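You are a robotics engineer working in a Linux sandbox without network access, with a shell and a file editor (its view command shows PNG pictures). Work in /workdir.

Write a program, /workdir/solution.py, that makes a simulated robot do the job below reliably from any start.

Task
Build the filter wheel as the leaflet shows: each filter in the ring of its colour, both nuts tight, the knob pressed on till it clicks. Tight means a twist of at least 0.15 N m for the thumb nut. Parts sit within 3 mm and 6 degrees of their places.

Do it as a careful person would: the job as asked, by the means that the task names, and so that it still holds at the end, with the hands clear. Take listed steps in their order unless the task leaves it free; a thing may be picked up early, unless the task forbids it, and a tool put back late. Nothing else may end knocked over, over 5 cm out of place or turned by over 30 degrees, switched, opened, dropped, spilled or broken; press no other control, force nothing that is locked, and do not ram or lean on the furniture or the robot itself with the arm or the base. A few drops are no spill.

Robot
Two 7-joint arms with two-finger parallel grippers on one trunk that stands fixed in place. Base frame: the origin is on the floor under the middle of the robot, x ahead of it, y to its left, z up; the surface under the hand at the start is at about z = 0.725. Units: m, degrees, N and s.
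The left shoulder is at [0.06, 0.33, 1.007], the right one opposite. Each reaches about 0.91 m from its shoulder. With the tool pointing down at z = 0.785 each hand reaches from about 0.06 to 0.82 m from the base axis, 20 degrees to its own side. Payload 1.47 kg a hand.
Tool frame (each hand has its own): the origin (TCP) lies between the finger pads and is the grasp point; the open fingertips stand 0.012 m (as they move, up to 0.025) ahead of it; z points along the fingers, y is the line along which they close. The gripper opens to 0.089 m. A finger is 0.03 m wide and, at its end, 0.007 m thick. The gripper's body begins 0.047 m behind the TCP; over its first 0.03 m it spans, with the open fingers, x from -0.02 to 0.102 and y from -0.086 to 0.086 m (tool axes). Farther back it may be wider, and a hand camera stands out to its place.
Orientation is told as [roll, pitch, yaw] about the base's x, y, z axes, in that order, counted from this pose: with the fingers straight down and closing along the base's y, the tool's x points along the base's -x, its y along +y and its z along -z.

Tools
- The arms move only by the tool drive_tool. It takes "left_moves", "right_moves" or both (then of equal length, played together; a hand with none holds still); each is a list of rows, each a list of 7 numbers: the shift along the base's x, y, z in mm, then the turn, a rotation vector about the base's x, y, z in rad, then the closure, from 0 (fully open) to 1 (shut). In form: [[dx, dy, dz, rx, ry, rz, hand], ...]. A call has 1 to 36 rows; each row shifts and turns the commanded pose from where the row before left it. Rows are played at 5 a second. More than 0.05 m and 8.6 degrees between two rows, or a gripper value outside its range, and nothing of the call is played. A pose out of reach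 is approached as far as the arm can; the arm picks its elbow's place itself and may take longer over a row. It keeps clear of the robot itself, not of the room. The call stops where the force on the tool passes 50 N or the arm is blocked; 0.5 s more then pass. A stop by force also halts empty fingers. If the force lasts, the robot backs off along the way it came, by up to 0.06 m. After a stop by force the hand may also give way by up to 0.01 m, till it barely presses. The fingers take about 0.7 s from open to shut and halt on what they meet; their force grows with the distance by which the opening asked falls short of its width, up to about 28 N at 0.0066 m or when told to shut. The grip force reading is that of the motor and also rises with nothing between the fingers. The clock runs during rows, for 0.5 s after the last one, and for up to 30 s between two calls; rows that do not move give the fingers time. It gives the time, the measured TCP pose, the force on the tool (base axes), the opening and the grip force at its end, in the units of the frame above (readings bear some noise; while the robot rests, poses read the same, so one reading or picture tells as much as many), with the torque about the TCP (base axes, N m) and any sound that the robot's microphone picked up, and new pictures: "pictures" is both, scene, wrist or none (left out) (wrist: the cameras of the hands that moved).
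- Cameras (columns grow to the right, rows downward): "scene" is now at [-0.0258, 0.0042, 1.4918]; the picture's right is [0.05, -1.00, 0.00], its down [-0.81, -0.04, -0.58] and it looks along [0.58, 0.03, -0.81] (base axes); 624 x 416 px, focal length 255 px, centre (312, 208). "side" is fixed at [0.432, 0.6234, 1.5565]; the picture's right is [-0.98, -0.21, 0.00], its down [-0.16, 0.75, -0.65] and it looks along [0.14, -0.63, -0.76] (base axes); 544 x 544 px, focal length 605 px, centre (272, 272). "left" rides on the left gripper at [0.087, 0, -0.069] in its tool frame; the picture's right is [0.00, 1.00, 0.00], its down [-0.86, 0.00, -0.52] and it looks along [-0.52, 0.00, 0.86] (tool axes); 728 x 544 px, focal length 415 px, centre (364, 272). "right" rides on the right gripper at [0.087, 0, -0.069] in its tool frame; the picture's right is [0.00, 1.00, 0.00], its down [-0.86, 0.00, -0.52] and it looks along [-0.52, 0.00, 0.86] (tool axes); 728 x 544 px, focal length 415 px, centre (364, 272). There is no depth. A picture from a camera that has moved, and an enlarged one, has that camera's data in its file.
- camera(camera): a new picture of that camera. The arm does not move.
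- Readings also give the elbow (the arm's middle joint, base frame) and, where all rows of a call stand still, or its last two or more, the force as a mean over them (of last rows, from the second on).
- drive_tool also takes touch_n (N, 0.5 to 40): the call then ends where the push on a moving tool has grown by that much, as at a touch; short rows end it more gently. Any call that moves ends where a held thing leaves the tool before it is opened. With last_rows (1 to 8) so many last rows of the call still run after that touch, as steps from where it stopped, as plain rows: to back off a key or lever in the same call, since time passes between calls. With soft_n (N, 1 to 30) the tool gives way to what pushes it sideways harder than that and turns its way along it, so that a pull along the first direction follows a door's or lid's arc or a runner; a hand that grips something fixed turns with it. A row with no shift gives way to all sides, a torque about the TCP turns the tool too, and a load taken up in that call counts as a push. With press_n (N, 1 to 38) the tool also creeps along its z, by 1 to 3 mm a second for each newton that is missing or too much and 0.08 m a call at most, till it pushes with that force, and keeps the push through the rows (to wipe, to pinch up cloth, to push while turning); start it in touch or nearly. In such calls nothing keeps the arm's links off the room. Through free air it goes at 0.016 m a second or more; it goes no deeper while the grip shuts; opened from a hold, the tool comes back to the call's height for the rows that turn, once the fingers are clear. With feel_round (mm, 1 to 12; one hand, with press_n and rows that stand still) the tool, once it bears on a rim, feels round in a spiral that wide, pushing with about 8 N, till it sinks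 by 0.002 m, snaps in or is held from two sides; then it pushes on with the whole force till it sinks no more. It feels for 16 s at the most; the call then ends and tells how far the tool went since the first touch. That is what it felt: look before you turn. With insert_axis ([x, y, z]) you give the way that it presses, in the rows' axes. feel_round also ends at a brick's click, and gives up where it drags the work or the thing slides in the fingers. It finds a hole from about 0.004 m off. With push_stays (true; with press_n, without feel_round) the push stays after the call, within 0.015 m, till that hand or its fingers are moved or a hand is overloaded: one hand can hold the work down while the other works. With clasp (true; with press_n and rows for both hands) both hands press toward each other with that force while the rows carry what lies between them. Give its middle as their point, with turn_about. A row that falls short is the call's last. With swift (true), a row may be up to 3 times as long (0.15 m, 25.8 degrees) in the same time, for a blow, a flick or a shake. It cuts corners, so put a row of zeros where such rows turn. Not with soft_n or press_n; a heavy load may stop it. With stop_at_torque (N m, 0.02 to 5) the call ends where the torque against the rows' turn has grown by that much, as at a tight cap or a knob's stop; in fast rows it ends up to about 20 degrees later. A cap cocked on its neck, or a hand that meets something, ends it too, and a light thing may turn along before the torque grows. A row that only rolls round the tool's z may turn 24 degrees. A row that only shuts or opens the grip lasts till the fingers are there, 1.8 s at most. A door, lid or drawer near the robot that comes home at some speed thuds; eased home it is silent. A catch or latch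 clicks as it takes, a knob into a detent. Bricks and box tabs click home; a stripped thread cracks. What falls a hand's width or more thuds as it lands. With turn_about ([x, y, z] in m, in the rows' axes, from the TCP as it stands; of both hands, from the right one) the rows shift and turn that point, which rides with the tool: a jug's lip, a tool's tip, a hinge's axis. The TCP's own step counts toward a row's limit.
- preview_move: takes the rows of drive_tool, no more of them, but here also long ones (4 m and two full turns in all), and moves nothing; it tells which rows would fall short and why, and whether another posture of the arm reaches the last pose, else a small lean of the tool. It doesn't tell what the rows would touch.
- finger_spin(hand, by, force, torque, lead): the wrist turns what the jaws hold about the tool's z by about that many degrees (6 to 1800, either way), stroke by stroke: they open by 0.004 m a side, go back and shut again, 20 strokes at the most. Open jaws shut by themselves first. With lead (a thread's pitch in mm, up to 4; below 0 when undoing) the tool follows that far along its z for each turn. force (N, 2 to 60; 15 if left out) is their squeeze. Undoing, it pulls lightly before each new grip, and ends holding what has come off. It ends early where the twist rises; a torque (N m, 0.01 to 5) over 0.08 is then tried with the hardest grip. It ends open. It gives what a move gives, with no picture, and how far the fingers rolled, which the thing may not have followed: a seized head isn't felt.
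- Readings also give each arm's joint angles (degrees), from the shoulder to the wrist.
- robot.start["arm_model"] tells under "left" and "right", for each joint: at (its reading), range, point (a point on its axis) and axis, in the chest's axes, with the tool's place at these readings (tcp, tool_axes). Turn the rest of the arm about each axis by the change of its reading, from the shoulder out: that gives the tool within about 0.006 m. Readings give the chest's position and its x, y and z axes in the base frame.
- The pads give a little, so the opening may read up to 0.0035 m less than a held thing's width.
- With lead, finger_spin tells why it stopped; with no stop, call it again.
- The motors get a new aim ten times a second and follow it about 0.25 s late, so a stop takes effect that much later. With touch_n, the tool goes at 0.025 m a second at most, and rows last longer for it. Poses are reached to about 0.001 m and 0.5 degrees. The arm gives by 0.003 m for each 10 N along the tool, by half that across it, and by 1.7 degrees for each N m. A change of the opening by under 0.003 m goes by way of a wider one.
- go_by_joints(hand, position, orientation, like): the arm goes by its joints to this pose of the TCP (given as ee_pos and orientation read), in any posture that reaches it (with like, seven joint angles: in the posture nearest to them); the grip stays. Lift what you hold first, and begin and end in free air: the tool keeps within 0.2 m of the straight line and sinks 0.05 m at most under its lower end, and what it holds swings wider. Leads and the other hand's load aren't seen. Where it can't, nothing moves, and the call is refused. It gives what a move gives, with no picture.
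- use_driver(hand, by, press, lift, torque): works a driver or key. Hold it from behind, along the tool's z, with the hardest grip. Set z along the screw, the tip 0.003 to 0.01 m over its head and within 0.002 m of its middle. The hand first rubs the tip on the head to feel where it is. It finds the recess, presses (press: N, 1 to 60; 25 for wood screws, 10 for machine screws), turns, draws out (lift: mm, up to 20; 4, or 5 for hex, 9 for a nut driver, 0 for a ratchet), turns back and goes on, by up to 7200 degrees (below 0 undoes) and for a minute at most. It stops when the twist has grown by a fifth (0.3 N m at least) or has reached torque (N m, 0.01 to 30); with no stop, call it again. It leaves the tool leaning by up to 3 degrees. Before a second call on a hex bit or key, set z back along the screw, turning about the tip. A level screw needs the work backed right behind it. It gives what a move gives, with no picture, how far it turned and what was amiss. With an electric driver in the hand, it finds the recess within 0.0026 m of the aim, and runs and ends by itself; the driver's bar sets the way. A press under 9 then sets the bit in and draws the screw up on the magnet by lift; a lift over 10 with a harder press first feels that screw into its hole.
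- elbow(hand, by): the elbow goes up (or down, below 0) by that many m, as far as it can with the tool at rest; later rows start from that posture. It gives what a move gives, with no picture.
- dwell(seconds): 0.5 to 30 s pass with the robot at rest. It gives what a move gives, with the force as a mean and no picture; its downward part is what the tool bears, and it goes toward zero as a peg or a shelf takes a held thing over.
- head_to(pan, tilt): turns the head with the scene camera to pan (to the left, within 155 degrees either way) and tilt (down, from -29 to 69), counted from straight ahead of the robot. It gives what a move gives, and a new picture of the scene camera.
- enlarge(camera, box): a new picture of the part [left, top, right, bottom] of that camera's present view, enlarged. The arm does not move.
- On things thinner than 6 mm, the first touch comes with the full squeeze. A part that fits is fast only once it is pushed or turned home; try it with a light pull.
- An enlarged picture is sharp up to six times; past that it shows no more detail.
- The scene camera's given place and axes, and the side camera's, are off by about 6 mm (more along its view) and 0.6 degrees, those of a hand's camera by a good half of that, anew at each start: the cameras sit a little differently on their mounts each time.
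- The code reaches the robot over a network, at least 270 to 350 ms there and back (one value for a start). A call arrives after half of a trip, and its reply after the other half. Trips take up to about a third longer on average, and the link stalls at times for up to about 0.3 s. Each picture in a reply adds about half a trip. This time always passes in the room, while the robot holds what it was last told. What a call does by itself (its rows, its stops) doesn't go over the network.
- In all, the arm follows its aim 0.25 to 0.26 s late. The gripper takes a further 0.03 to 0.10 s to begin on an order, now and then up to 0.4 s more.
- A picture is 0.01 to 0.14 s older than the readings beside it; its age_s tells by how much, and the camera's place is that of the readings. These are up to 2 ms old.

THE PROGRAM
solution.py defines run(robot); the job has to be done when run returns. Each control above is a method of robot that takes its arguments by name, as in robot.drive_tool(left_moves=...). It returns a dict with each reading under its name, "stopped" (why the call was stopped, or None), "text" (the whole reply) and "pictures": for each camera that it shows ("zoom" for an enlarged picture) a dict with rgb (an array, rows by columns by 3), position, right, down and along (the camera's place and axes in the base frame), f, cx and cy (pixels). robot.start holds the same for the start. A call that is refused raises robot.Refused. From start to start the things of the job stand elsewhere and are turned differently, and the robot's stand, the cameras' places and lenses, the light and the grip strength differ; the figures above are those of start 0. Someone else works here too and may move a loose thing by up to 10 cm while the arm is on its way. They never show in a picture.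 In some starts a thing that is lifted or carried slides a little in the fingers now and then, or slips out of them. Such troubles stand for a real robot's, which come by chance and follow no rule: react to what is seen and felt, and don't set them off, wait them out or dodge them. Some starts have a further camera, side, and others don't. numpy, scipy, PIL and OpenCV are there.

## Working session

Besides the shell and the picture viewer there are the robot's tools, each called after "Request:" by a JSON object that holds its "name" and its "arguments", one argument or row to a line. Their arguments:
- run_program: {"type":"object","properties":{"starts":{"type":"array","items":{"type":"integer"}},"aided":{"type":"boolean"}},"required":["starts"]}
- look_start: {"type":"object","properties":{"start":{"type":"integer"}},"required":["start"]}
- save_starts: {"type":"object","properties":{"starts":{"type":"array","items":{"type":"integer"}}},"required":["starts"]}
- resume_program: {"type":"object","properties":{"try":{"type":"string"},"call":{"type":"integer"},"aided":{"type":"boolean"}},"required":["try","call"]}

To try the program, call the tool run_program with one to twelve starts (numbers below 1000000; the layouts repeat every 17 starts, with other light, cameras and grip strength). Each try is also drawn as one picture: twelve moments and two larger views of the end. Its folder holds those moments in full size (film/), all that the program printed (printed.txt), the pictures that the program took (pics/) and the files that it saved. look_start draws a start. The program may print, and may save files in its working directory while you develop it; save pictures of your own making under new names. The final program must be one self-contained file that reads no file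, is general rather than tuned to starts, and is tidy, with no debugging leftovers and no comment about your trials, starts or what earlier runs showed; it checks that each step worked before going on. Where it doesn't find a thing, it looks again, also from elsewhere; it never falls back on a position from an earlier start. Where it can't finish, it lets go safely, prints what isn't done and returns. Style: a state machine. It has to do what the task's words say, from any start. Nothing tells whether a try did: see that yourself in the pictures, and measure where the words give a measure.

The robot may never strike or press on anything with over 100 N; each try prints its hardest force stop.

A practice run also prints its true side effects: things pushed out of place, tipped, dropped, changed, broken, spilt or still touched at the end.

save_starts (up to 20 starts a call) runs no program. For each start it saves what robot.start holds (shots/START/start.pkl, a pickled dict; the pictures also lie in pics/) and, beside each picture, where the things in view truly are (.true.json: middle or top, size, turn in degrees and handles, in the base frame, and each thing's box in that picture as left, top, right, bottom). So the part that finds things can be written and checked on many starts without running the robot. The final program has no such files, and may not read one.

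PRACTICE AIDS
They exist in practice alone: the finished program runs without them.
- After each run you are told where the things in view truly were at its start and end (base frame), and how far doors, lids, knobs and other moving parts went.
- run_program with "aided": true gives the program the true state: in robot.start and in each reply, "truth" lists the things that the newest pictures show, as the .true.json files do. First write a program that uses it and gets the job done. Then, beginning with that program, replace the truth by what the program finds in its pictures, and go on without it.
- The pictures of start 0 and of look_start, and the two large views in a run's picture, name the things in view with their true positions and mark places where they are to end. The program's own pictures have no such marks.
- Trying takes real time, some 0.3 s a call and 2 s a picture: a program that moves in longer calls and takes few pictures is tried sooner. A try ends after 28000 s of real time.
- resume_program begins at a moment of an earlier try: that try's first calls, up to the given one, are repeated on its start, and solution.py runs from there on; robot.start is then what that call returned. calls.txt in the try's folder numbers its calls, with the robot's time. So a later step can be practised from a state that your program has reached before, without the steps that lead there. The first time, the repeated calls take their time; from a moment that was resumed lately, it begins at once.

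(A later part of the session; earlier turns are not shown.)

```bash
cd /workdir && sed -n 1,620p solution.py
```

```text
"""Builds the filter wheel in the leaflet's order: bush, disc, filters, bar, thumb nuts, knob.

The head camera surveys the bench. The hand cameras are calibrated against the fixed base plate,
and then locate each part before it is gripped, in the fingers before it is fitted, and in its
seat afterwards. Lengths are in metres and angles in degrees; a pose is a 4 x 4 matrix.
"""
import copy
import enum
import functools
import itertools
from dataclasses import dataclass

import cv2
import numpy as np
from scipy import ndimage
from scipy.optimize import least_squares
from scipy.spatial.transform import Rotation

MM = 0.001
UP = np.array([0.0, 0.0, 1.0])


class Trouble(Exception):
    """A step did not go as planned."""


# ------------------------------------------------------------------------------------ the kit
# Heights on the base count from the top of its plate, in the base's own frame, whose x axis
# runs from the red mark to the sensor.

BENCH_Z = 0.725
BENCH_AREA = (0.22, 0.92, -0.56, 0.60)
PLATE_SIZE = (150 * MM, 190 * MM, 12 * MM)
POST_Y = 76 * MM
SHAFT_TOP, POST_TOP, STUD_TOP = 66 * MM, 42 * MM, 64 * MM
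BAR_SIZE = (184 * MM, 32 * MM, 10 * MM)
DISC_THICKNESS = 8 * MM
RING_CIRCLE, RING_INNER, RING_OUTER = 45 * MM, 11.1 * MM, 14.8 * MM
RING_ORDER = ("white", "red", "orange", "yellow", "green", "teal", "blue", "purple")
HUES = {"red": 1, "orange": 22, "yellow": 44, "green": 122, "teal": 181, "blue": 222, "purple": 269}


@dataclass(frozen=True)
class Shape:
    """A round part, in mm: stacked cylinders (radius, bottom, top) and rims (radius, height).
    The first rim bounds the top face."""
    solids: tuple
    rims: tuple

    @property
    def radius(self):
        return max(solid[0] for solid in self.solids) * MM

    @property
    def height(self):
        return max(rim[1] for rim in self.rims) * MM


SHAPES = {
    "filter": Shape(((10, 0, 7), (12, 7, 17)),
                    ((11, 18), (8.6, 18), (8, 17.4), (11.9, 7), (10, 0), (8.8, 0))),
    "nut": Shape(((8, 0, 5), (12.8, 5, 15)),
                 ((12, 16), (4.05, 16), (3.4, 15.35), (12.7, 5), (8, 0), (3.6, 0))),
    "bush": Shape(((12.5, 0, 12),), ((12.5, 12), (6.5, 12), (12.5, 0), (6.5, 0))),
    "knob": Shape(((15.9, 0, 19),), ((15, 20), (7.2, 20), (6.15, 20), (15.8, 1), (6.5, 0))),
    "washer": Shape(((15.5, 0, 9),), ((15.5, 9), (4.3, 9), (15.5, 0))),
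    "wide nut": Shape(((15.8, 4, 15),), ((15, 16), (4.3, 16), (15.8, 4))),
    "disc": Shape(((61, 0, 8), (14, 8, 26)), ((14, 26), (14, 8), (61, 8), (61, 0))),
}
LARGE = ("disc", "bar")


# ----------------------------------------------------------------------------------- geometry

def wrap(angle):
    return (angle + 180) % 360 - 180


def heading(vector):
    return np.degrees(np.arctan2(vector[1], vector[0]))


def frame(position=(0, 0, 0), yaw=0.0, pitch=0.0, roll=0.0):
    pose = np.eye(4)
    pose[:3, :3] = Rotation.from_euler("xyz", [roll, pitch, yaw], degrees=True).as_matrix()
    pose[:3, 3] = position
    return pose


def nudge(change):
    """The pose of a small change: a shift, then a rotation vector in radians."""
    pose = np.eye(4)
    pose[:3, :3] = Rotation.from_rotvec(change[3:]).as_matrix()
    pose[:3, 3] = change[:3]
    return pose


def inverse(pose):
    return np.linalg.inv(pose)


def carry(pose, points):
    return np.asarray(points) @ pose[:3, :3].T + pose[:3, 3]


def turned(pose, angle, pivot=None):
    """The pose, turned about the upright through its own origin or through a pivot's."""
    centre = (pose if pivot is None else pivot)[:3, 3]
    return frame(centre, angle) @ frame(-centre) @ pose


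def lifted(pose, height):
    return frame(height * UP) @ pose


def at_height(pose, z):
    return lifted(pose, z - pose[2, 3])


def yaw_of(pose):
    return heading(pose[:3, 0])


def lean_of(pose):
    return np.degrees(np.arccos(np.clip(pose[2, 2], -1, 1)))


def gap(first, second):
    """The level distance between two poses."""
    return float(np.linalg.norm(first[:2, 3] - second[:2, 3]))


def levelled(pose):
    return frame(pose[:3, 3], yaw_of(pose))


def height_of(kind):
    return BAR_SIZE[2] if kind == "bar" else SHAPES[kind].height


def radius_of(kind):
    return BAR_SIZE[0] / 2 if kind == "bar" else SHAPES[kind].radius


def core_of(kind):
    """The middle of a part's widest section, in its own frame."""
    return UP * (BAR_SIZE[2] if kind == "bar" else sum(max(SHAPES[kind].solids)[1:]) * MM) / 2


def upended(kind, pose):
    return pose @ frame(height_of(kind) * UP, roll=180)


def hull_of(kind):
    """Points on the outside of a part, in its own frame."""
    if kind == "bar":
        curves = [rectangle(BAR_SIZE[0] / 2, BAR_SIZE[1] / 2, z, 10 * MM) for z in (0, BAR_SIZE[2])]
    else:
        curves = [circle((0, 0, z * MM), radius * MM, 12 + int(radius) // 4 * 4)
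                  for radius, z in SHAPES[kind].rims]
    return np.vstack(curves)[:, :3]


def ring_centre(colour):
    """The middle of a ring in the disc's frame, whose x axis points away from the white ring."""
    angle = np.pi - RING_ORDER.index(colour) * np.pi / 4
    return np.array([RING_CIRCLE * np.cos(angle), RING_CIRCLE * np.sin(angle), DISC_THICKNESS])


# An outline is an array of edge samples: point (3), tangent (3) and the number of its curve.

def circle(centre, radius, count=40):
    angle = 2 * np.pi * (np.arange(count) + 0.5) / count
    out = np.c_[np.cos(angle), np.sin(angle), np.zeros(count)]
    return np.c_[np.asarray(centre) + radius * out, np.cross(UP, out)]


def segment(start, end, count):
    start, end = np.asarray(start, float), np.asarray(end, float)
    along = (np.arange(count)[:, None] + 0.5) / count
    tangent = (end - start) / np.linalg.norm(end - start)
    return np.c_[start + along * (end - start), np.tile(tangent, (count, 1))]


def rectangle(half_x, half_y, z, spacing=4 * MM):
    corners = np.array([[half_x, half_y, z], [-half_x, half_y, z],
                        [-half_x, -half_y, z], [half_x, -half_y, z]])
    return np.vstack([segment(a, b, int(np.linalg.norm(b - a) / spacing))
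                      for a, b in zip(corners, np.roll(corners, -1, axis=0))])


def outline_of(curves):
    return np.vstack([np.c_[curve, np.full(len(curve), k)] for k, curve in enumerate(curves)])


def hidden(points, eye, cylinders):
    """Which points lie behind upright cylinders (x, y, radius, bottom, top), seen from the eye."""
    ray = eye - points
    flat = np.maximum((ray[:, :2] ** 2).sum(1), 1e-12)
    rise = np.where(abs(ray[:, 2]) < 1e-9, 1e-9, ray[:, 2])
    covered = np.zeros(len(points), bool)
    for x, y, radius, bottom, top in cylinders:
        offset = points[:, :2] - [x, y]
        middle = -(offset * ray[:, :2]).sum(1) / flat
        spread = middle ** 2 - ((offset ** 2).sum(1) - radius ** 2) / flat
        half = np.sqrt(np.maximum(spread, 0))
        ends = np.sort([(bottom - points[:, 2]) / rise, (top - points[:, 2]) / rise], axis=0)
        enter = np.maximum(np.maximum(middle - half, ends[0]), 0)
        covered |= (spread > 0) & (enter < np.minimum(np.minimum(middle + half, ends[1]), 1))
    return covered


def round_outline(shape, eye, count=40):
    """The edges of a round part that show from the eye, all in the part's frame."""
    curves = [circle((0, 0, z * MM), radius * MM, count) for radius, z in shape.rims]
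    radius, bottom, top = np.array(max(shape.solids)) * MM
    reach = np.hypot(*eye[:2])
    if reach > 2 * radius:
        angles = np.arctan2(eye[1], eye[0]) + np.array([1, -1]) * np.arccos(radius / reach)
        feet = radius * np.c_[np.cos(angles), np.sin(angles)]
        curves.append(np.vstack([segment([*xy, bottom], [*xy, top], count // 8) for xy in feet]))
    outline = outline_of(curves)
    face, height = shape.rims[0]
    cap = ((face, height - 1, height),) if eye[2] - height * MM < 0.5 * reach else ()
    solids = [(0, 0, (r - 0.1) * MM, (z0 + 0.1) * MM, (z1 - 0.1) * MM) for r, z0, z1 in shape.solids + cap]
    return outline[~hidden(outline[:, :3], eye, solids)]


def base_outline():
    mark = np.array([[-73.4, 5.85, 0.1], [-62.6, 0, 0.1], [-73.4, -5.85, 0.1]]) * MM
    return outline_of([rectangle(74.4 * MM, 94.4 * MM, -0.6 * MM),
                       np.vstack([segment(mark[0], mark[1], 8), segment(mark[1], mark[2], 8)]),
                       circle((45 * MM, 0, 8 * MM), 6 * MM, 24)])


def disc_outline():
    return outline_of([circle(ring_centre(colour) + 0.4 * MM * UP, RING_OUTER, 32)
                       for colour in RING_ORDER])


def bar_outline():
    top = BAR_SIZE[2]
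    return outline_of([rectangle(BAR_SIZE[0] / 2, BAR_SIZE[1] / 2, top, 3 * MM),
                       circle((0, 0, top), 6.75 * MM, 32),
                       circle((POST_Y, 0, top), 3.45 * MM, 20),
                       circle((-POST_Y, 0, top), 3.45 * MM, 20)])


BASE_OUTLINE, DISC_OUTLINE, BAR_OUTLINE = base_outline(), disc_outline(), bar_outline()


def outline_for(kind, pose, view, count=40):
    if kind in ("base", "disc", "bar"):
        return {"base": BASE_OUTLINE, "disc": DISC_OUTLINE, "bar": BAR_OUTLINE}[kind]
    return round_outline(SHAPES[kind], carry(inverse(pose), view.eye), count)


# ----------------------------------------------------------------------------------- pictures

class View:
    """A picture with its camera. The mount is the correction to the camera's reported pose."""

    def __init__(self, picture, mount=None):
        self.rgb = picture["rgb"]
        self.image = cv2.GaussianBlur(self.rgb.astype(np.float32), (0, 0), 0.8)
        self.focal = picture["f"]
        self.centre = np.array([picture["cx"], picture["cy"]]) - 0.5
        u, _, vt = np.linalg.svd(np.array([picture[k] for k in ("right", "down", "along")]).T)
        self.reported = frame(picture["position"])
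        self.reported[:3, :3] = u @ vt
        self.clear = np.ones(self.rgb.shape[:2], np.float32)
        self.clear[:3] = self.clear[-3:] = self.clear[:, :3] = self.clear[:, -3:] = 0
        self.pose = self.reported
        self._grain = None
        if mount is not None:
            self.remount(mount)

    def remount(self, mount):
        self.pose = self.reported @ nudge(mount)

    @property
    def eye(self):
        return self.pose[:3, 3]

    def project(self, points):
        local = (np.asarray(points) - self.eye) @ self.pose[:3, :3]
        return self.centre + self.focal * local[..., :2] / np.maximum(local[..., 2:], 1e-3)

    def scale(self, points):
        """Pixels per metre at these points."""
        return self.focal / np.maximum((np.asarray(points) - self.eye) @ self.pose[:3, 2], 1e-3)

    def sample(self, layer, pixels):
        grid = np.asarray(pixels, np.float32).reshape(-1, pixels.shape[-2], 2)
        values = cv2.remap(layer, grid, None, cv2.INTER_LINEAR)
        return values.reshape(pixels.shape[:-1] + layer.shape[2:])

    def shows(self, points):
        return self.sample(self.clear, self.project(points)) > 0.99

    def block(self, corners):
        """Leaves out the part of the picture that a convex body covers."""
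        pixels = np.clip(self.project(corners), -1e4, 1e4).astype(np.int32)
        cv2.fillConvexPoly(self.clear, cv2.convexHull(pixels), 0)

    def coarser(self, point, detail):
        """This view, shrunk if need be till a pixel spans about that much at the point."""
        zoom = 1 / (detail * self.scale(point))
        if zoom > 0.8:
            return self
        view = copy.copy(self)
        view.image, view.clear = (cv2.resize(layer, None, fx=zoom, fy=zoom, interpolation=cv2.INTER_AREA)
                                  for layer in (self.image, self.clear))
        view.image = cv2.GaussianBlur(view.image, (0, 0), 0.7)
        view.focal, view.centre, view._grain = zoom * self.focal, zoom * (self.centre + 0.5) - 0.5, None
        return view

    def trace(self, outline, pose):
        """The outline's pixels, and its normals there."""
        pixels = self.project(carry(pose, outline[:, :3]))
        step = self.project(carry(pose, outline[:, :3] + 1e-4 * outline[:, 3:6])) - pixels
        step /= np.maximum(np.linalg.norm(step, axis=1, keepdims=True), 1e-9)
        return pixels, np.c_[step[:, 1], -step[:, 0]]

    @property
    def grain(self):
        """Per pixel, the doubled direction of its edge; its length nears 1 on a clear edge."""
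        if self._grain is None:
            level = np.log(self.image + 25)
            dx, dy = cv2.Sobel(level, -1, 1, 0) / 8, cv2.Sobel(level, -1, 0, 1) / 8
            xx, yy, xy = (dx * dx).sum(2), (dy * dy).sum(2), (dx * dy).sum(2)
            length = np.sqrt(xx + yy) + 1e-6
            weight = self.clear / (length * (length + 0.035))
            self._grain = np.dstack([(xx - yy) * weight, 2 * xy * weight]).astype(np.float32)
        return self._grain

    def match(self, outline, pose, shifts):
        """How well the outline lies on edges (0 to 1), for each shift of the pose."""
        pixels, normal = self.trace(outline, pose)
        middle = carry(pose, outline[:, :3].mean(0))
        moved = np.float32(pixels) + np.float32(self.project(middle + shifts) - self.project(middle))[:, None]
        doubled = np.c_[normal[:, 0] ** 2 - normal[:, 1] ** 2, 2 * normal[:, 0] * normal[:, 1]]
        curve = outline[:, 6].astype(int)
        weight = 1 / np.sqrt(np.bincount(curve)[curve])
        support = self.sample(self.grain, moved).reshape(len(shifts), -1)
        return support @ np.float32(doubled * weight[:, None] / weight.sum()).ravel()

    def edges(self, outline, pose, reach):
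        """The strongest edge near each sample: its pixel, its normal, and metres per pixel there,
        which is zero where no edge was found."""
        pixels, normal = self.trace(outline, pose)
        scale = self.scale(carry(pose, outline[:, :3]))
        span = np.clip(reach * scale, 2.0, 60.0)
        steps = np.linspace(-1, 1, 2 * int(1.5 * span.max()) + 3)
        across = normal[:, None]
        line = pixels[:, None] + (steps * span[:, None])[..., None] * across
        slope = 0
        for aside in (-1.5, 0, 1.5):
            beside = line + aside * across[..., ::-1] * [1, -1]
            slope += (self.sample(self.image, beside + 0.7 * across)
                      - self.sample(self.image, beside - 0.7 * across))
        slope = np.linalg.norm(slope, axis=2) / 3
        peak = np.clip(np.argmax(slope * (1 - 0.5 * steps ** 2), axis=1), 1, len(steps) - 2)
        before, top, after = (slope[np.arange(len(peak)), peak + k] for k in (-1, 0, 1))
        between = np.clip(0.5 * (before - after) / np.minimum(before - 2 * top + after, -1e-6), -1, 1)
        found = pixels + ((steps[peak] + between * (steps[1] - steps[0])) * span)[:, None] * normal
        good = (top >= np.maximum(before, after)) & (top > 3) & (self.sample(self.clear, found) > 0.99)
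        return found, normal, good / scale


def refine(sights, start, reaches, slack=None):
    """Fits parameters to edges. A sight is (view, outline, place), where place(parameters) gives
    the outline's pose. Slack is how far each parameter is expected to stray from its start.
    Gives the parameters and the share of the samples in view that lie on an edge."""
    start = np.asarray(start, float)
    values = start

    def errors(trial, seen):
        parts = []
        for (view, outline, place), (found, normal, weight) in zip(sights, seen):
            points = carry(place(trial), outline[:, :3])
            parts.append(((view.project(points) - found) * normal).sum(1) * weight / MM)
        if slack is not None:
            parts.append(0.1 * (trial - start) / slack)
        return np.concatenate(parts)

    for reach in reaches:
        seen = [view.edges(outline, place(values), reach) for view, outline, place in sights]
        values = least_squares(errors, values, args=(seen,), loss="cauchy", x_scale="jac",
                               f_scale=max(0.25 * reach / MM, 0.1), max_nfev=30).x
    found = np.concatenate([weight for _, _, weight in seen]) > 0
    close = abs(errors(values, seen)[:len(found)]) < 0.35
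    in_view = sum(view.shows(carry(place(values), outline[:, :3])).sum()
                  for view, outline, place in sights)
    return values, (found & close).sum() / max(in_view, 20)


def shift_grid(first, second, half, step):
    """Shifts over a square that is spanned by two directions."""
    ticks = np.arange(-half, half + step / 2, step)
    a, b = np.meshgrid(ticks, ticks)
    return a.reshape(-1, 1) * np.asarray(first) + b.reshape(-1, 1) * np.asarray(second)


def locate(view, kind, pose, half=8 * MM, turns=(0,), step=0.5 * MM):
    """Looks for a part near a pose, at that pose's height. Gives its pose and the match."""
    view = view.coarser(pose[:3, 3], step)
    outline = outline_for(kind, pose, view)
    shifts = shift_grid((1, 0, 0), (0, 1, 0), half, step)
    tries = [turned(pose, turn) for turn in turns]
    scores = np.array([view.match(outline, tried, shifts) for tried in tries])
    turn, shift = np.unravel_index(np.argmax(scores), scores.shape)
    return frame(shifts[shift]) @ tries[turn], scores[turn, shift]


def settle(view, kind, pose, reaches=(1.2 * MM, 0.6 * MM), outline=None, slack=None):
    """Refines the level place and the yaw of a part. Gives its pose and the share of edges found."""
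    def place(v):
        return frame([v[0], v[1], 0]) @ turned(pose, np.degrees(v[2]))

    if outline is None:
        outline = outline_for(kind, pose, view)
    if slack is None:
        slack = [5 * MM, 5 * MM, 0.2 if kind in ("base", "disc", "bar") else 1e-4]
    values, share = refine([(view, outline, place)], np.zeros(3), reaches, np.array(slack))
    return place(values), share


def stitch(tiles):
    """Joins enlarged pictures, all from one camera pose, into one evenly exposed picture."""
    focal = np.median([tile["f"] for tile in tiles])
    spans = np.array([[-t["cx"], -t["cy"], t["rgb"].shape[1] - t["cx"], t["rgb"].shape[0] - t["cy"]]
                      for t in tiles]) * [[focal / t["f"]] for t in tiles]
    corner = spans[:, :2].min(0)
    size = tuple(int(n) for n in spans[:, 2:].max(0) - corner)
    total, weight = 0, 0
    for tile, span in zip(tiles, spans):
        zoom = focal / tile["f"]
        warp = np.c_[zoom * np.eye(2), span[:2] - corner + (zoom - 1) / 2]
        inside = np.pad(np.ones(np.subtract(tile["rgb"].shape[:2], 2), np.uint8), 1)
        share = cv2.warpAffine(cv2.distanceTransform(inside, cv2.DIST_L1, 3), warp, size) ** 3
        layer = np.float32(cv2.warpAffine(tile["rgb"], warp, size))
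        overlap = (share > 20) & (weight > 20)
        if overlap.any():
            layer *= np.median(total[overlap] / weight[overlap, None] / (layer[overlap] + 0.5), axis=0)
        total += layer * share[..., None]
        weight += share
    rgb = (total / np.maximum(weight, 1e-6)[..., None])
    view = View({**tiles[0], "rgb": rgb, "f": focal, "cx": -corner[0], "cy": -corner[1]})
    view.clear *= weight > 20
    return view


# ------------------------------------------------------------------------------ finding parts

@dataclass
class Sighting:
    kind: str
    colour: str
    pose: np.ndarray
    match: float
    close_up: bool = False


def disk(radius):
    return cv2.getStructuringElement(cv2.MORPH_ELLIPSE, (2 * radius + 1, 2 * radius + 1))


class Chart:
    """A picture as a map of the bench at 1 mm a cell, with colours relative to the bare bench."""

    def __init__(self, view, bench, area=BENCH_AREA):
        self.view, self.bench = view, bench
        self.origin = np.array([area[0], area[2], bench + 9 * MM])
        rows, columns = np.mgrid[:round((area[1] - area[0]) / MM), :round((area[3] - area[2]) / MM)]
        self.points = self.point(rows, columns)
        pixels = view.project(self.points)
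        self.valid = view.sample(view.clear, pixels) > 0.99
        image = view.sample(view.image, pixels) + 1
        level = np.log(cv2.GaussianBlur(image, (0, 0), 1) + 10)
        even = self.valid & (cv2.morphologyEx(level, cv2.MORPH_GRADIENT, disk(2)).max(2) < 0.07)
        light = np.broadcast_to(np.median(image[even] if even.any() else image[0], axis=0), image.shape)
        for lowest, highest in ((0.5, 1.4), (0.62, 1.14)):
            _, saturation, value = self.hsv(image / light)
            self.bare = self.large_patches(even & (saturation < 0.12) & (value > lowest) & (value < highest))
            weight = np.float32(self.bare)[..., None] + np.float32(1e-4)
            mixed = weight * np.where(self.bare[..., None], image, light)
            light = self.smooth(mixed) / self.smooth(weight)[..., None]
        self.hue, self.saturation, self.value = self.hsv(image / light)
        self.masks = {}

    @staticmethod
    def large_patches(mask):
        labels, _ = ndimage.label(cv2.morphologyEx(np.uint8(mask), cv2.MORPH_OPEN, disk(3)))
        sizes = np.bincount(labels.ravel())
        sizes[0] = 0
        return (sizes > 0.2 * sizes.max())[labels]

    @staticmethod
    def hsv(rgb):
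        hsv = cv2.cvtColor(np.float32(rgb).reshape(1, -1, 3), cv2.COLOR_RGB2HSV)
        return np.moveaxis(hsv.reshape(np.shape(rgb)), -1, 0)

    @staticmethod
    def smooth(layer):
        small = cv2.resize(layer, None, fx=0.2, fy=0.2, interpolation=cv2.INTER_AREA)
        return cv2.resize(cv2.GaussianBlur(small, (0, 0), 3.5), layer.shape[1::-1])

    def point(self, row, column):
        return self.origin + MM * np.stack([row, column, np.zeros_like(row)], axis=-1)

    def cell(self, points):
        cells = np.round((np.asarray(points) - self.origin)[..., :2] / MM).astype(int)
        return tuple(np.moveaxis(np.clip(cells, 0, np.subtract(self.valid.shape, 1)), -1, 0))

    def cast(self, points):
        """The cells that the camera sees behind these points in space."""
        rays = points - self.view.eye
        return self.cell(self.view.eye + rays * (self.origin[2] - self.view.eye[2]) / rays[..., 2:])

    def mask(self, colour):
        if colour not in self.masks:
            self.masks[colour] = self.find_colour(colour)
        return self.masks[colour]

    def find_colour(self, colour):
        """Where the picture has this colour. White, which may lie in shade, is told by its contrast."""
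        hue, saturation, value = self.hue, self.saturation, self.value
        if colour == "white":
            ground = cv2.morphologyEx(value, cv2.MORPH_OPEN, np.ones((27, 27)))
            return self.valid & (value > np.maximum(1.16 * ground, 0.55)) & (saturation < 0.15)
        if colour == "black":
            return self.valid & (value < 0.6) & (saturation < 0.2)
        if colour == "cream":
            return self.valid & (value > 1.1) & (saturation < 0.35)
        width, least = {"red": (11, 0.25), "orange": (10, 0.3), "yellow": (14, 0.3)}.get(colour, (20, 0.18))
        return self.valid & (abs(wrap(hue - HUES[colour])) < width) & (saturation > least)

    def things(self):
        """Where the picture shows anything but the bench."""
        return cv2.erode(cv2.morphologyEx(np.uint8(~self.bare), cv2.MORPH_OPEN, disk(5)), disk(3)) > 0

    def patches(self, colour):
        """Where the picture has this colour, with the holes filled."""
        solid = cv2.morphologyEx(np.uint8(self.mask(colour)), cv2.MORPH_CLOSE, disk(2))
        borders, _ = cv2.findContours(solid, cv2.RETR_EXTERNAL, cv2.CHAIN_APPROX_NONE)
        return cv2.drawContours(solid, borders, -1, 1, -1)

    def spots(self, mask, smallest, largest):
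        """The middles of a mask's round patches, with radii between the given ones in mm."""
        depth = cv2.GaussianBlur(cv2.distanceTransform(np.uint8(mask), cv2.DIST_L2, 5), (0, 0), 2)
        peaks = (depth == ndimage.maximum_filter(depth, 2 * smallest + 5)) & (depth > smallest) & (depth < largest)
        return list(self.point(*cv2.connectedComponentsWithStats(np.uint8(peaks))[3][1:].T[::-1]))

    def stands_free(self, point, radius):
        """Whether bare bench shows round most of a thing."""
        around = self.cell(circle(point, radius + 14 * MM)[:, :3])
        return self.bare[around].sum() > 0.2 * max(self.valid[around].sum(), 15)

    def slab(self, mask, size, height):
        """The pose of the patch most like a slab of this size, up to half a turn, and its fill."""
        coarse = cv2.resize(np.float32(mask), None, fx=1 / 3, fy=1 / 3, interpolation=cv2.INTER_AREA)
        half = int(np.hypot(*size[:2]) / 6 / MM) + 6
        cells = np.stack(np.mgrid[-half:half + 1, -half:half + 1], axis=-1) * 3 * MM
        best = (-1, None)
        for yaw in range(0, 180, 3):
            beyond = (abs(cells @ frame(yaw=yaw)[:2, :2]) - np.array(size[:2]) / 2).max(-1)
            inside, around = beyond < 0, (beyond > 6 * MM) & (beyond < 15 * MM)
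            kernel = np.float32(inside / inside.sum() - around / around.sum())
            fill = cv2.filter2D(coarse, -1, kernel, borderType=cv2.BORDER_CONSTANT)
            row, column = np.unravel_index(np.argmax(fill), fill.shape)
            if fill[row, column] > best[0]:
                best = (fill[row, column], frame(self.point(3 * row + 1, 3 * column + 1), yaw))
        fill, pose = best
        pose[2, 3] = height
        return pose, fill


def locate_slab(view, kind, pose):
    turns = [half + fine for half in (0, 180) for fine in np.arange(-3, 3.1, 0.75)]
    return locate(view, kind, pose, 9 * MM, turns, 0.75 * MM)


def find_base(chart):
    """The base's pose by the chart, and at the distance that its size in the picture tells."""
    pose, fill = chart.slab(chart.mask("cream"), PLATE_SIZE, chart.bench + PLATE_SIZE[2])
    eye = chart.view.eye
    sized, match = max((locate_slab(chart.view, "base", frame(farther * (pose[:3, 3] - eye)) @ pose)
                        for farther in np.arange(-0.06, 0.061, 0.01)), key=lambda fit: fit[1])
    if fill < 0.45 or match < 0.2:
        raise Trouble("the base is not in sight")
    ray = sized[:3, 3] - eye
    return frame(eye + ray * (pose[2, 3] - eye[2]) / ray[2], yaw_of(sized)), sized


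def find_bar(chart):
    pose, fill = chart.slab(chart.mask("blue"), BAR_SIZE, chart.bench)
    pose, match = locate_slab(chart.view, "bar", pose)
    if fill < 0.45 or match < 0.15:
        return []
    return [Sighting("bar", "blue", settle(chart.view, "bar", pose)[0], match)]


def paint_share(chart, kind, colour, pose):
    """The share of a part's painted face in view that has the colour it should have."""
    if kind == "disc":
        face = DISC_OUTLINE[:, :3] + np.cross(UP, DISC_OUTLINE[:, 3:6]) * (RING_OUTER - RING_INNER) / 2
        colours = np.array(RING_ORDER)[DISC_OUTLINE[:, 6].astype(int)]
    else:
        face = (rectangle(BAR_SIZE[0] / 2 - 4 * MM, BAR_SIZE[1] / 2 - 4 * MM, BAR_SIZE[2]) if kind == "bar"
                else circle(SHAPES[kind].height * UP, 0.78 * SHAPES[kind].radius))[:, :3]
        colours = np.full(len(face), colour)
    cells = chart.cast(carry(pose, face))
    right = sum((chart.mask(c)[cells] & (colours == c)).sum() for c in set(colours))
    return right / max(chart.valid[cells].sum(), 0.3 * len(face))


def read_disc(chart, pose, half=10 * MM):
    """The disc near a pose, with its yaw as the colours of its rings tell it."""
    pose, _ = locate(chart.view, "disc", pose, half, np.arange(0, 45, 1.5), 1 * MM)
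```

Request:
{"name": "run_program", "arguments": {
  "starts": [40,41,42,43,44,45]
}}

```text
start 40: the program ran to its end; ended at 944 s after 335 calls; force stops 0; side effects: none; picture: runs/028_start40/film.png
truly, at the start (base frame, m): spacer bush middle [0.535, -0.057, 0.731], turned -62.0 degrees; filter disc middle [0.605, 0.274, 0.738], turned -62.0 degrees; purple filter middle [0.461, -0.033, 0.734], turned 65.0 degrees; blue filter middle [0.47, 0.018, 0.734], turned -58.0 degrees; teal filter middle [0.712, -0.172, 0.734], turned -145.0 degrees; green filter middle [0.584, -0.219, 0.734], turned 156.0 degrees; yellow filter middle [0.567, 0.15, 0.734], turned 60.0 degrees; orange filter middle [0.779, -0.11, 0.734], turned -114.0 degrees; red filter middle [0.708, -0.122, 0.734], turned -2.0 degrees; white filter middle [0.48, -0.112, 0.734], turned 97.0 degrees; bridge bar middle [0.769, 0.236, 0.73], turned -103.0 degrees; thumb nut middle [0.766, 0.03, 0.733], turned -124.0 degrees; thumb nut middle [0.502, 0.13, 0.733], turned -177.0 degrees; wheel knob middle [0.759, -0.027, 0.735], turned 9.0 degrees; clamp washer middle [0.555, -0.425, 0.729], turned -90.0 degrees; rotor thumb nut middle [0.63, -0.42, 0.733], turned 90.0 degrees
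truly, at the end (base frame, m): spacer bush middle [0.635, 0.02, 0.743], turned -113.0 degrees; filter disc middle [0.635, 0.02, 0.762], turned -90.0 degrees; purple filter middle [0.604, -0.012, 0.759], turned 16.0 degrees; blue filter middle [0.635, -0.024, 0.759], turned -33.0 degrees; teal filter middle [0.667, -0.011, 0.759], turned -166.0 degrees; green filter middle [0.68, 0.021, 0.759], turned 160.0 degrees; yellow filter middle [0.666, 0.052, 0.759], turned 92.0 degrees; orange filter middle [0.634, 0.065, 0.759], turned -173.0 degrees; red filter middle [0.603, 0.052, 0.759], turned -11.0 degrees; white filter middle [0.59, 0.02, 0.759], turned 87.0 degrees; bridge bar middle [0.636, 0.019, 0.784], turned 90.0 degrees; thumb nut middle [0.635, -0.056, 0.797], turned -147.0 degrees; thumb nut middle [0.635, 0.096, 0.797], turned 160.0 degrees; wheel knob middle [0.635, 0.02, 0.799], turned 14.0 degrees; clamp washer middle [0.555, -0.425, 0.729], turned -90.0 degrees
approach: the filter disc is not where it was
The filter wheel is built.

start 41: the program ran to its end; ended at 980 s after 339 calls; force stops 0; side effects: none; picture: runs/028_start41/film.png
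truly, at the start (base frame, m): spacer bush middle [0.534, 0.218, 0.731], turned 89.0 degrees; filter disc middle [0.373, 0.216, 0.738], turned -88.0 degrees; purple filter middle [0.593, -0.067, 0.734], turned -82.0 degrees; blue filter middle [0.641, -0.071, 0.734], turned -38.0 degrees; teal filter middle [0.73, 0.048, 0.734], turned -175.0 degrees; green filter middle [0.439, 0.039, 0.734], turned 147.0 degrees; yellow filter middle [0.721, -0.093, 0.734], turned 1.0 degrees; orange filter middle [0.472, -0.087, 0.734], turned 88.0 degrees; red filter middle [0.698, 0.142, 0.734], turned 109.0 degrees; white filter middle [0.521, -0.197, 0.734], turned 97.0 degrees; bridge bar middle [0.723, 0.301, 0.73], turned -86.0 degrees; thumb nut middle [0.595, 0.231, 0.733], turned 60.0 degrees; thumb nut middle [0.712, -0.001, 0.733], turned -99.0 degrees; wheel knob middle [0.434, 0.097, 0.735], turned 48.0 degrees; clamp washer middle [0.505, -0.375, 0.729], turned -90.0 degrees; rotor thumb nut middle [0.58, -0.37, 0.733], turned 90.0 degrees
truly, at the end (base frame, m): spacer bush middle [0.585, 0.07, 0.743], turned 64.0 degrees; filter disc middle [0.585, 0.07, 0.762], turned -90.0 degrees; purple filter middle [0.553, 0.038, 0.759], turned -22.0 degrees; blue filter middle [0.585, 0.026, 0.759], turned 53.0 degrees; teal filter middle [0.616, 0.039, 0.759], turned 32.0 degrees; green filter middle [0.629, 0.071, 0.759], turned -148.0 degrees; yellow filter middle [0.616, 0.103, 0.759], turned -44.0 degrees; orange filter middle [0.584, 0.115, 0.759], turned 39.0 degrees; red filter middle [0.553, 0.102, 0.759], turned -151.0 degrees; white filter middle [0.54, 0.07, 0.759], turned -157.0 degrees; bridge bar middle [0.585, 0.069, 0.784], turned -90.0 degrees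; thumb nut middle [0.585, 0.146, 0.797], turned 82.0 degrees; thumb nut middle [0.585, -0.006, 0.797], turned -77.0 degrees; wheel knob middle [0.585, 0.07, 0.799], turned 47.0 degrees; clamp washer middle [0.505, -0.375, 0.729], turned -90.0 degrees; rotor middle [0.54, -0.49, 0.738], turned -70.0 degrees
insert: the left arm was stopped: stopped in row 8 (left hand): the held thing left the tool; the commanded pose is now the measured one
stage: the left arm was stopped: stopped in row 8 (left hand): the held thing left the tool; the commanded pose is now the measured one
The filter wheel is built.

start 42: the program ran to its end; ended at 757 s after 287 calls; force stops 0; side effects: none; picture: runs/028_start42/film.png
truly, at the start (base frame, m): spacer bush middle [0.543, -0.009, 0.731], turned 160.0 degrees; filter disc middle [0.473, 0.433, 0.738], turned 117.0 degrees; purple filter middle [0.459, -0.06, 0.734], turned 131.0 degrees; blue filter middle [0.554, -0.055, 0.734], turned 167.0 degrees; teal filter middle [0.712, 0.116, 0.734], turned -102.0 degrees; green filter middle [0.48, 0.135, 0.734], turned -174.0 degrees; yellow filter middle [0.668, -0.03, 0.734], turned -38.0 degrees; orange filter middle [0.447, 0.086, 0.734], turned -82.0 degrees; red filter middle [0.663, 0.025, 0.734], turned -132.0 degrees; white filter middle [0.393, -0.147, 0.734], turned -103.0 degrees; bridge bar middle [0.728, 0.403, 0.73], turned -80.0 degrees; thumb nut middle [0.612, 0.424, 0.733], turned 96.0 degrees; thumb nut middle [0.614, 0.009, 0.733], turned -102.0 degrees; wheel knob middle [0.443, 0.26, 0.735], turned 176.0 degrees; clamp washer middle [0.505, -0.275, 0.729], turned -90.0 degrees; rotor thumb nut middle [0.58, -0.27, 0.733], turned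 90.0 degrees
truly, at the end (base frame, m): spacer bush middle [0.584, 0.17, 0.743], turned 179.0 degrees; filter disc middle [0.584, 0.17, 0.762], turned -90.0 degrees; purple filter middle [0.552, 0.139, 0.759], turned 167.0 degrees; blue filter middle [0.584, 0.125, 0.759], turned 117.0 degrees; teal filter middle [0.616, 0.139, 0.759], turned 74.0 degrees; green filter middle [0.629, 0.17, 0.759], turned -173.0 degrees; yellow filter middle [0.617, 0.202, 0.759], turned -53.0 degrees; orange filter middle [0.585, 0.215, 0.759], turned -132.0 degrees; red filter middle [0.553, 0.202, 0.759], turned -127.0 degrees; white filter middle [0.539, 0.17, 0.759], turned -104.0 degrees; bridge bar middle [0.585, 0.169, 0.784], turned -90.0 degrees; thumb nut middle [0.585, 0.246, 0.797], turned 30.0 degrees; thumb nut middle [0.585, 0.094, 0.797], turned -119.0 degrees; wheel knob middle [0.585, 0.17, 0.799], turned 166.0 degrees; rotor middle [0.54, -0.39, 0.738], turned -70.0 degrees; centrifuge base middle [0.58, -0.59, 0.802], turned -90.0 degrees
The filter wheel is built.

start 43: the program ran to its end; ended at 990 s after 355 calls; force stops 0; side effects: none; picture: runs/028_start43/film.png
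truly, at the start (base frame, m): spacer bush middle [0.589, 0.307, 0.731], turned -27.0 degrees; filter disc middle [0.469, 0.409, 0.738], turned 65.0 degrees; purple filter middle [0.418, -0.032, 0.734], turned -3.0 degrees; blue filter middle [0.605, 0.009, 0.734], turned 162.0 degrees; teal filter middle [0.522, -0.082, 0.734], turned 95.0 degrees; green filter middle [0.52, -0.183, 0.734], turned -91.0 degrees; yellow filter middle [0.6, -0.1, 0.734], turned -38.0 degrees; orange filter middle [0.462, 0.239, 0.734], turned 99.0 degrees; red filter middle [0.452, 0.015, 0.734], turned -143.0 degrees; white filter middle [0.744, -0.056, 0.734], turned -6.0 degrees; bridge bar middle [0.705, 0.269, 0.73], turned 94.0 degrees; thumb nut middle [0.643, 0.357, 0.733], turned -49.0 degrees; thumb nut middle [0.417, 0.184, 0.733], turned 88.0 degrees; wheel knob middle [0.389, 0.121, 0.735], turned 13.0 degrees; clamp washer middle [0.505, -0.275, 0.729], turned -90.0 degrees; rotor thumb nut middle [0.58, -0.27, 0.733], turned 90.0 degrees
truly, at the end (base frame, m): spacer bush middle [0.585, 0.17, 0.743], turned -127.0 degrees; filter disc middle [0.585, 0.17, 0.762], turned -90.0 degrees; purple filter middle [0.553, 0.138, 0.759], turned 69.0 degrees; blue filter middle [0.585, 0.125, 0.759], turned 69.0 degrees; teal filter middle [0.616, 0.139, 0.759], turned 169.0 degrees; green filter middle [0.629, 0.17, 0.759], turned -15.0 degrees; yellow filter middle [0.616, 0.202, 0.759], turned -49.0 degrees; orange filter middle [0.585, 0.215, 0.759], turned 19.0 degrees; red filter middle [0.552, 0.202, 0.759], turned -55.0 degrees; white filter middle [0.54, 0.17, 0.759], turned -79.0 degrees; bridge bar middle [0.585, 0.171, 0.784], turned 90.0 degrees; thumb nut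 middle [0.585, 0.246, 0.797], turned -119.0 degrees; thumb nut middle [0.585, 0.094, 0.797], turned 49.0 degrees; wheel knob middle [0.585, 0.17, 0.799], turned 12.0 degrees; rotor middle [0.54, -0.39, 0.738], turned -70.0 degrees; centrifuge base middle [0.58, -0.59, 0.802], turned -90.0 degrees
insert: the left arm was stopped: stopped in row 11 (left hand): the held thing left the tool; the commanded pose is now the measured one
insert: the blue filter has slid in the fingers
insert: the right arm was stopped: stopped in row 7 (right hand): the held thing left the tool; the commanded pose is now the measured one
The filter wheel is built.

start 44: the program ran to its end; ended at 843 s after 300 calls; force stops 0; side effects: none; picture: runs/028_start44/film.png
truly, at the start (base frame, m): spacer bush middle [0.482, -0.118, 0.731], turned 109.0 degrees; filter disc middle [0.633, 0.271, 0.738], turned 28.0 degrees; purple filter middle [0.761, -0.119, 0.734], turned 134.0 degrees; blue filter middle [0.607, -0.289, 0.734], turned -2.0 degrees; teal filter middle [0.572, -0.111, 0.734], turned 120.0 degrees; green filter middle [0.616, -0.357, 0.734], turned -32.0 degrees; yellow filter middle [0.688, 0.144, 0.734], turned -55.0 degrees; orange filter middle [0.5, -0.243, 0.734], turned 158.0 degrees; red filter middle [0.768, -0.292, 0.734], turned 18.0 degrees; white filter middle [0.401, -0.141, 0.734], turned 121.0 degrees; bridge bar middle [0.416, 0.156, 0.73], turned -131.0 degrees; thumb nut middle [0.696, -0.109, 0.733], turned -145.0 degrees; thumb nut middle [0.764, 0.196, 0.733], turned 0.0 degrees; wheel knob middle [0.561, 0.148, 0.735], turned -78.0 degrees; clamp washer middle [0.555, -0.425, 0.729], turned -90.0 degrees; rotor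 thumb nut middle [0.63, -0.42, 0.733], turned 90.0 degrees
truly, at the end (base frame, m): spacer bush middle [0.635, 0.02, 0.743], turned 105.0 degrees; filter disc middle [0.635, 0.02, 0.762], turned -89.0 degrees; purple filter middle [0.603, -0.013, 0.759], turned 74.0 degrees; blue filter middle [0.635, -0.025, 0.759], turned 80.0 degrees; teal filter middle [0.667, -0.012, 0.759], turned 90.0 degrees; green filter middle [0.679, 0.02, 0.759], turned 55.0 degrees; yellow filter middle [0.667, 0.051, 0.759], turned -10.0 degrees; orange filter middle [0.634, 0.064, 0.759], turned -122.0 degrees; red filter middle [0.603, 0.051, 0.759], turned 60.0 degrees; white filter middle [0.59, 0.019, 0.759], turned 119.0 degrees; bridge bar middle [0.635, 0.02, 0.784], turned -90.0 degrees; thumb nut middle [0.635, -0.056, 0.797], turned 127.0 degrees; thumb nut middle [0.635, 0.096, 0.797], turned -94.0 degrees; wheel knob middle [0.635, 0.02, 0.799], turned -43.0 degrees; clamp washer middle [0.555, -0.425, 0.729], turned -90.0 degrees
The filter wheel is built.

start 45: the program ran to its end; ended at 797 s after 255 calls; force stops 0; side effects: none; picture: runs/028_start45/film.png
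truly, at the start (base frame, m): spacer bush middle [0.486, -0.025, 0.731], turned -153.0 degrees; filter disc middle [0.46, 0.334, 0.738], turned 120.0 degrees; purple filter middle [0.422, -0.243, 0.734], turned -156.0 degrees; blue filter middle [0.429, -0.11, 0.734], turned -25.0 degrees; teal filter middle [0.514, -0.26, 0.734], turned 162.0 degrees; green filter middle [0.613, -0.13, 0.734], turned 101.0 degrees; yellow filter middle [0.595, -0.076, 0.734], turned -35.0 degrees; orange filter middle [0.389, -0.042, 0.734], turned 50.0 degrees; red filter middle [0.644, -0.309, 0.734], turned 170.0 degrees; white filter middle [0.513, -0.11, 0.734], turned 81.0 degrees; bridge bar middle [0.712, 0.29, 0.73], turned -98.0 degrees; thumb nut middle [0.697, 0.118, 0.733], turned 126.0 degrees; thumb nut middle [0.468, 0.157, 0.733], turned 82.0 degrees; wheel knob middle [0.696, 0.008, 0.735], turned 69.0 degrees; clamp washer middle [0.505, -0.375, 0.729], turned -90.0 degrees; rotor thumb nut middle [0.58, -0.37, 0.733], turned 90.0 degrees
truly, at the end (base frame, m): spacer bush middle [0.585, 0.07, 0.743], turned -88.0 degrees; filter disc middle [0.585, 0.07, 0.762], turned -90.0 degrees; purple filter middle [0.553, 0.039, 0.759], turned -178.0 degrees; blue filter middle [0.585, 0.026, 0.759], turned -63.0 degrees; teal filter middle [0.617, 0.039, 0.759], turned -152.0 degrees; green filter middle [0.63, 0.07, 0.759], turned 35.0 degrees; yellow filter middle [0.617, 0.102, 0.759], turned 3.0 degrees; orange filter middle [0.585, 0.115, 0.759], turned 11.0 degrees; red filter middle [0.553, 0.102, 0.759], turned -129.0 degrees; white filter middle [0.54, 0.07, 0.759], turned 69.0 degrees; bridge bar middle [0.585, 0.07, 0.784], turned 90.0 degrees; thumb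 nut middle [0.585, -0.006, 0.797], turned 11.0 degrees; thumb nut middle [0.585, 0.146, 0.797], turned 51.0 degrees; wheel knob middle [0.585, 0.07, 0.799], turned -171.0 degrees; clamp washer middle [0.505, -0.375, 0.729], turned -90.0 degrees; rotor middle [0.54, -0.49, 0.738], turned -70.0 degrees
The filter wheel is built.
```

```bash
cd /workdir && md5sum solution.py && ls runs | tail -8 && for k in 40 41 42 43 44 45; do echo == $k; cat runs/028_start$k/printed.txt; grep -c snap runs/028_start$k/calls.txt; done; head -5 runs/028_start40/calls.txt | cut -c1-300
```

```text
d771dd02c29780596be14ad49b2f2040  solution.py
027_start29
027_start30
028_start40
028_start41
028_start42
028_start43
028_start44
028_start45
== 40
approach: the filter disc is not where it was
The filter wheel is built.
0
== 41
insert: the left arm was stopped: stopped in row 8 (left hand): the held thing left the tool; the commanded pose is now the measured one
stage: the left arm was stopped: stopped in row 8 (left hand): the held thing left the tool; the commanded pose is now the measured one
The filter wheel is built.
0
== 42
The filter wheel is built.
0
== 43
insert: the left arm was stopped: stopped in row 11 (left hand): the held thing left the tool; the commanded pose is now the measured one
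insert: the blue filter has slid in the fingers
insert: the right arm was stopped: stopped in row 7 (right hand): the held thing left the tool; the commanded pose is now the measured one
The filter wheel is built.
0
== 44
The filter wheel is built.
0
== 45
The filter wheel is built.
0
1 4.0 s drive_tool
2 8.1 s drive_tool
3 9.5 s head_to
4 10.0 s enlarge
5 10.5 s enlarge
```

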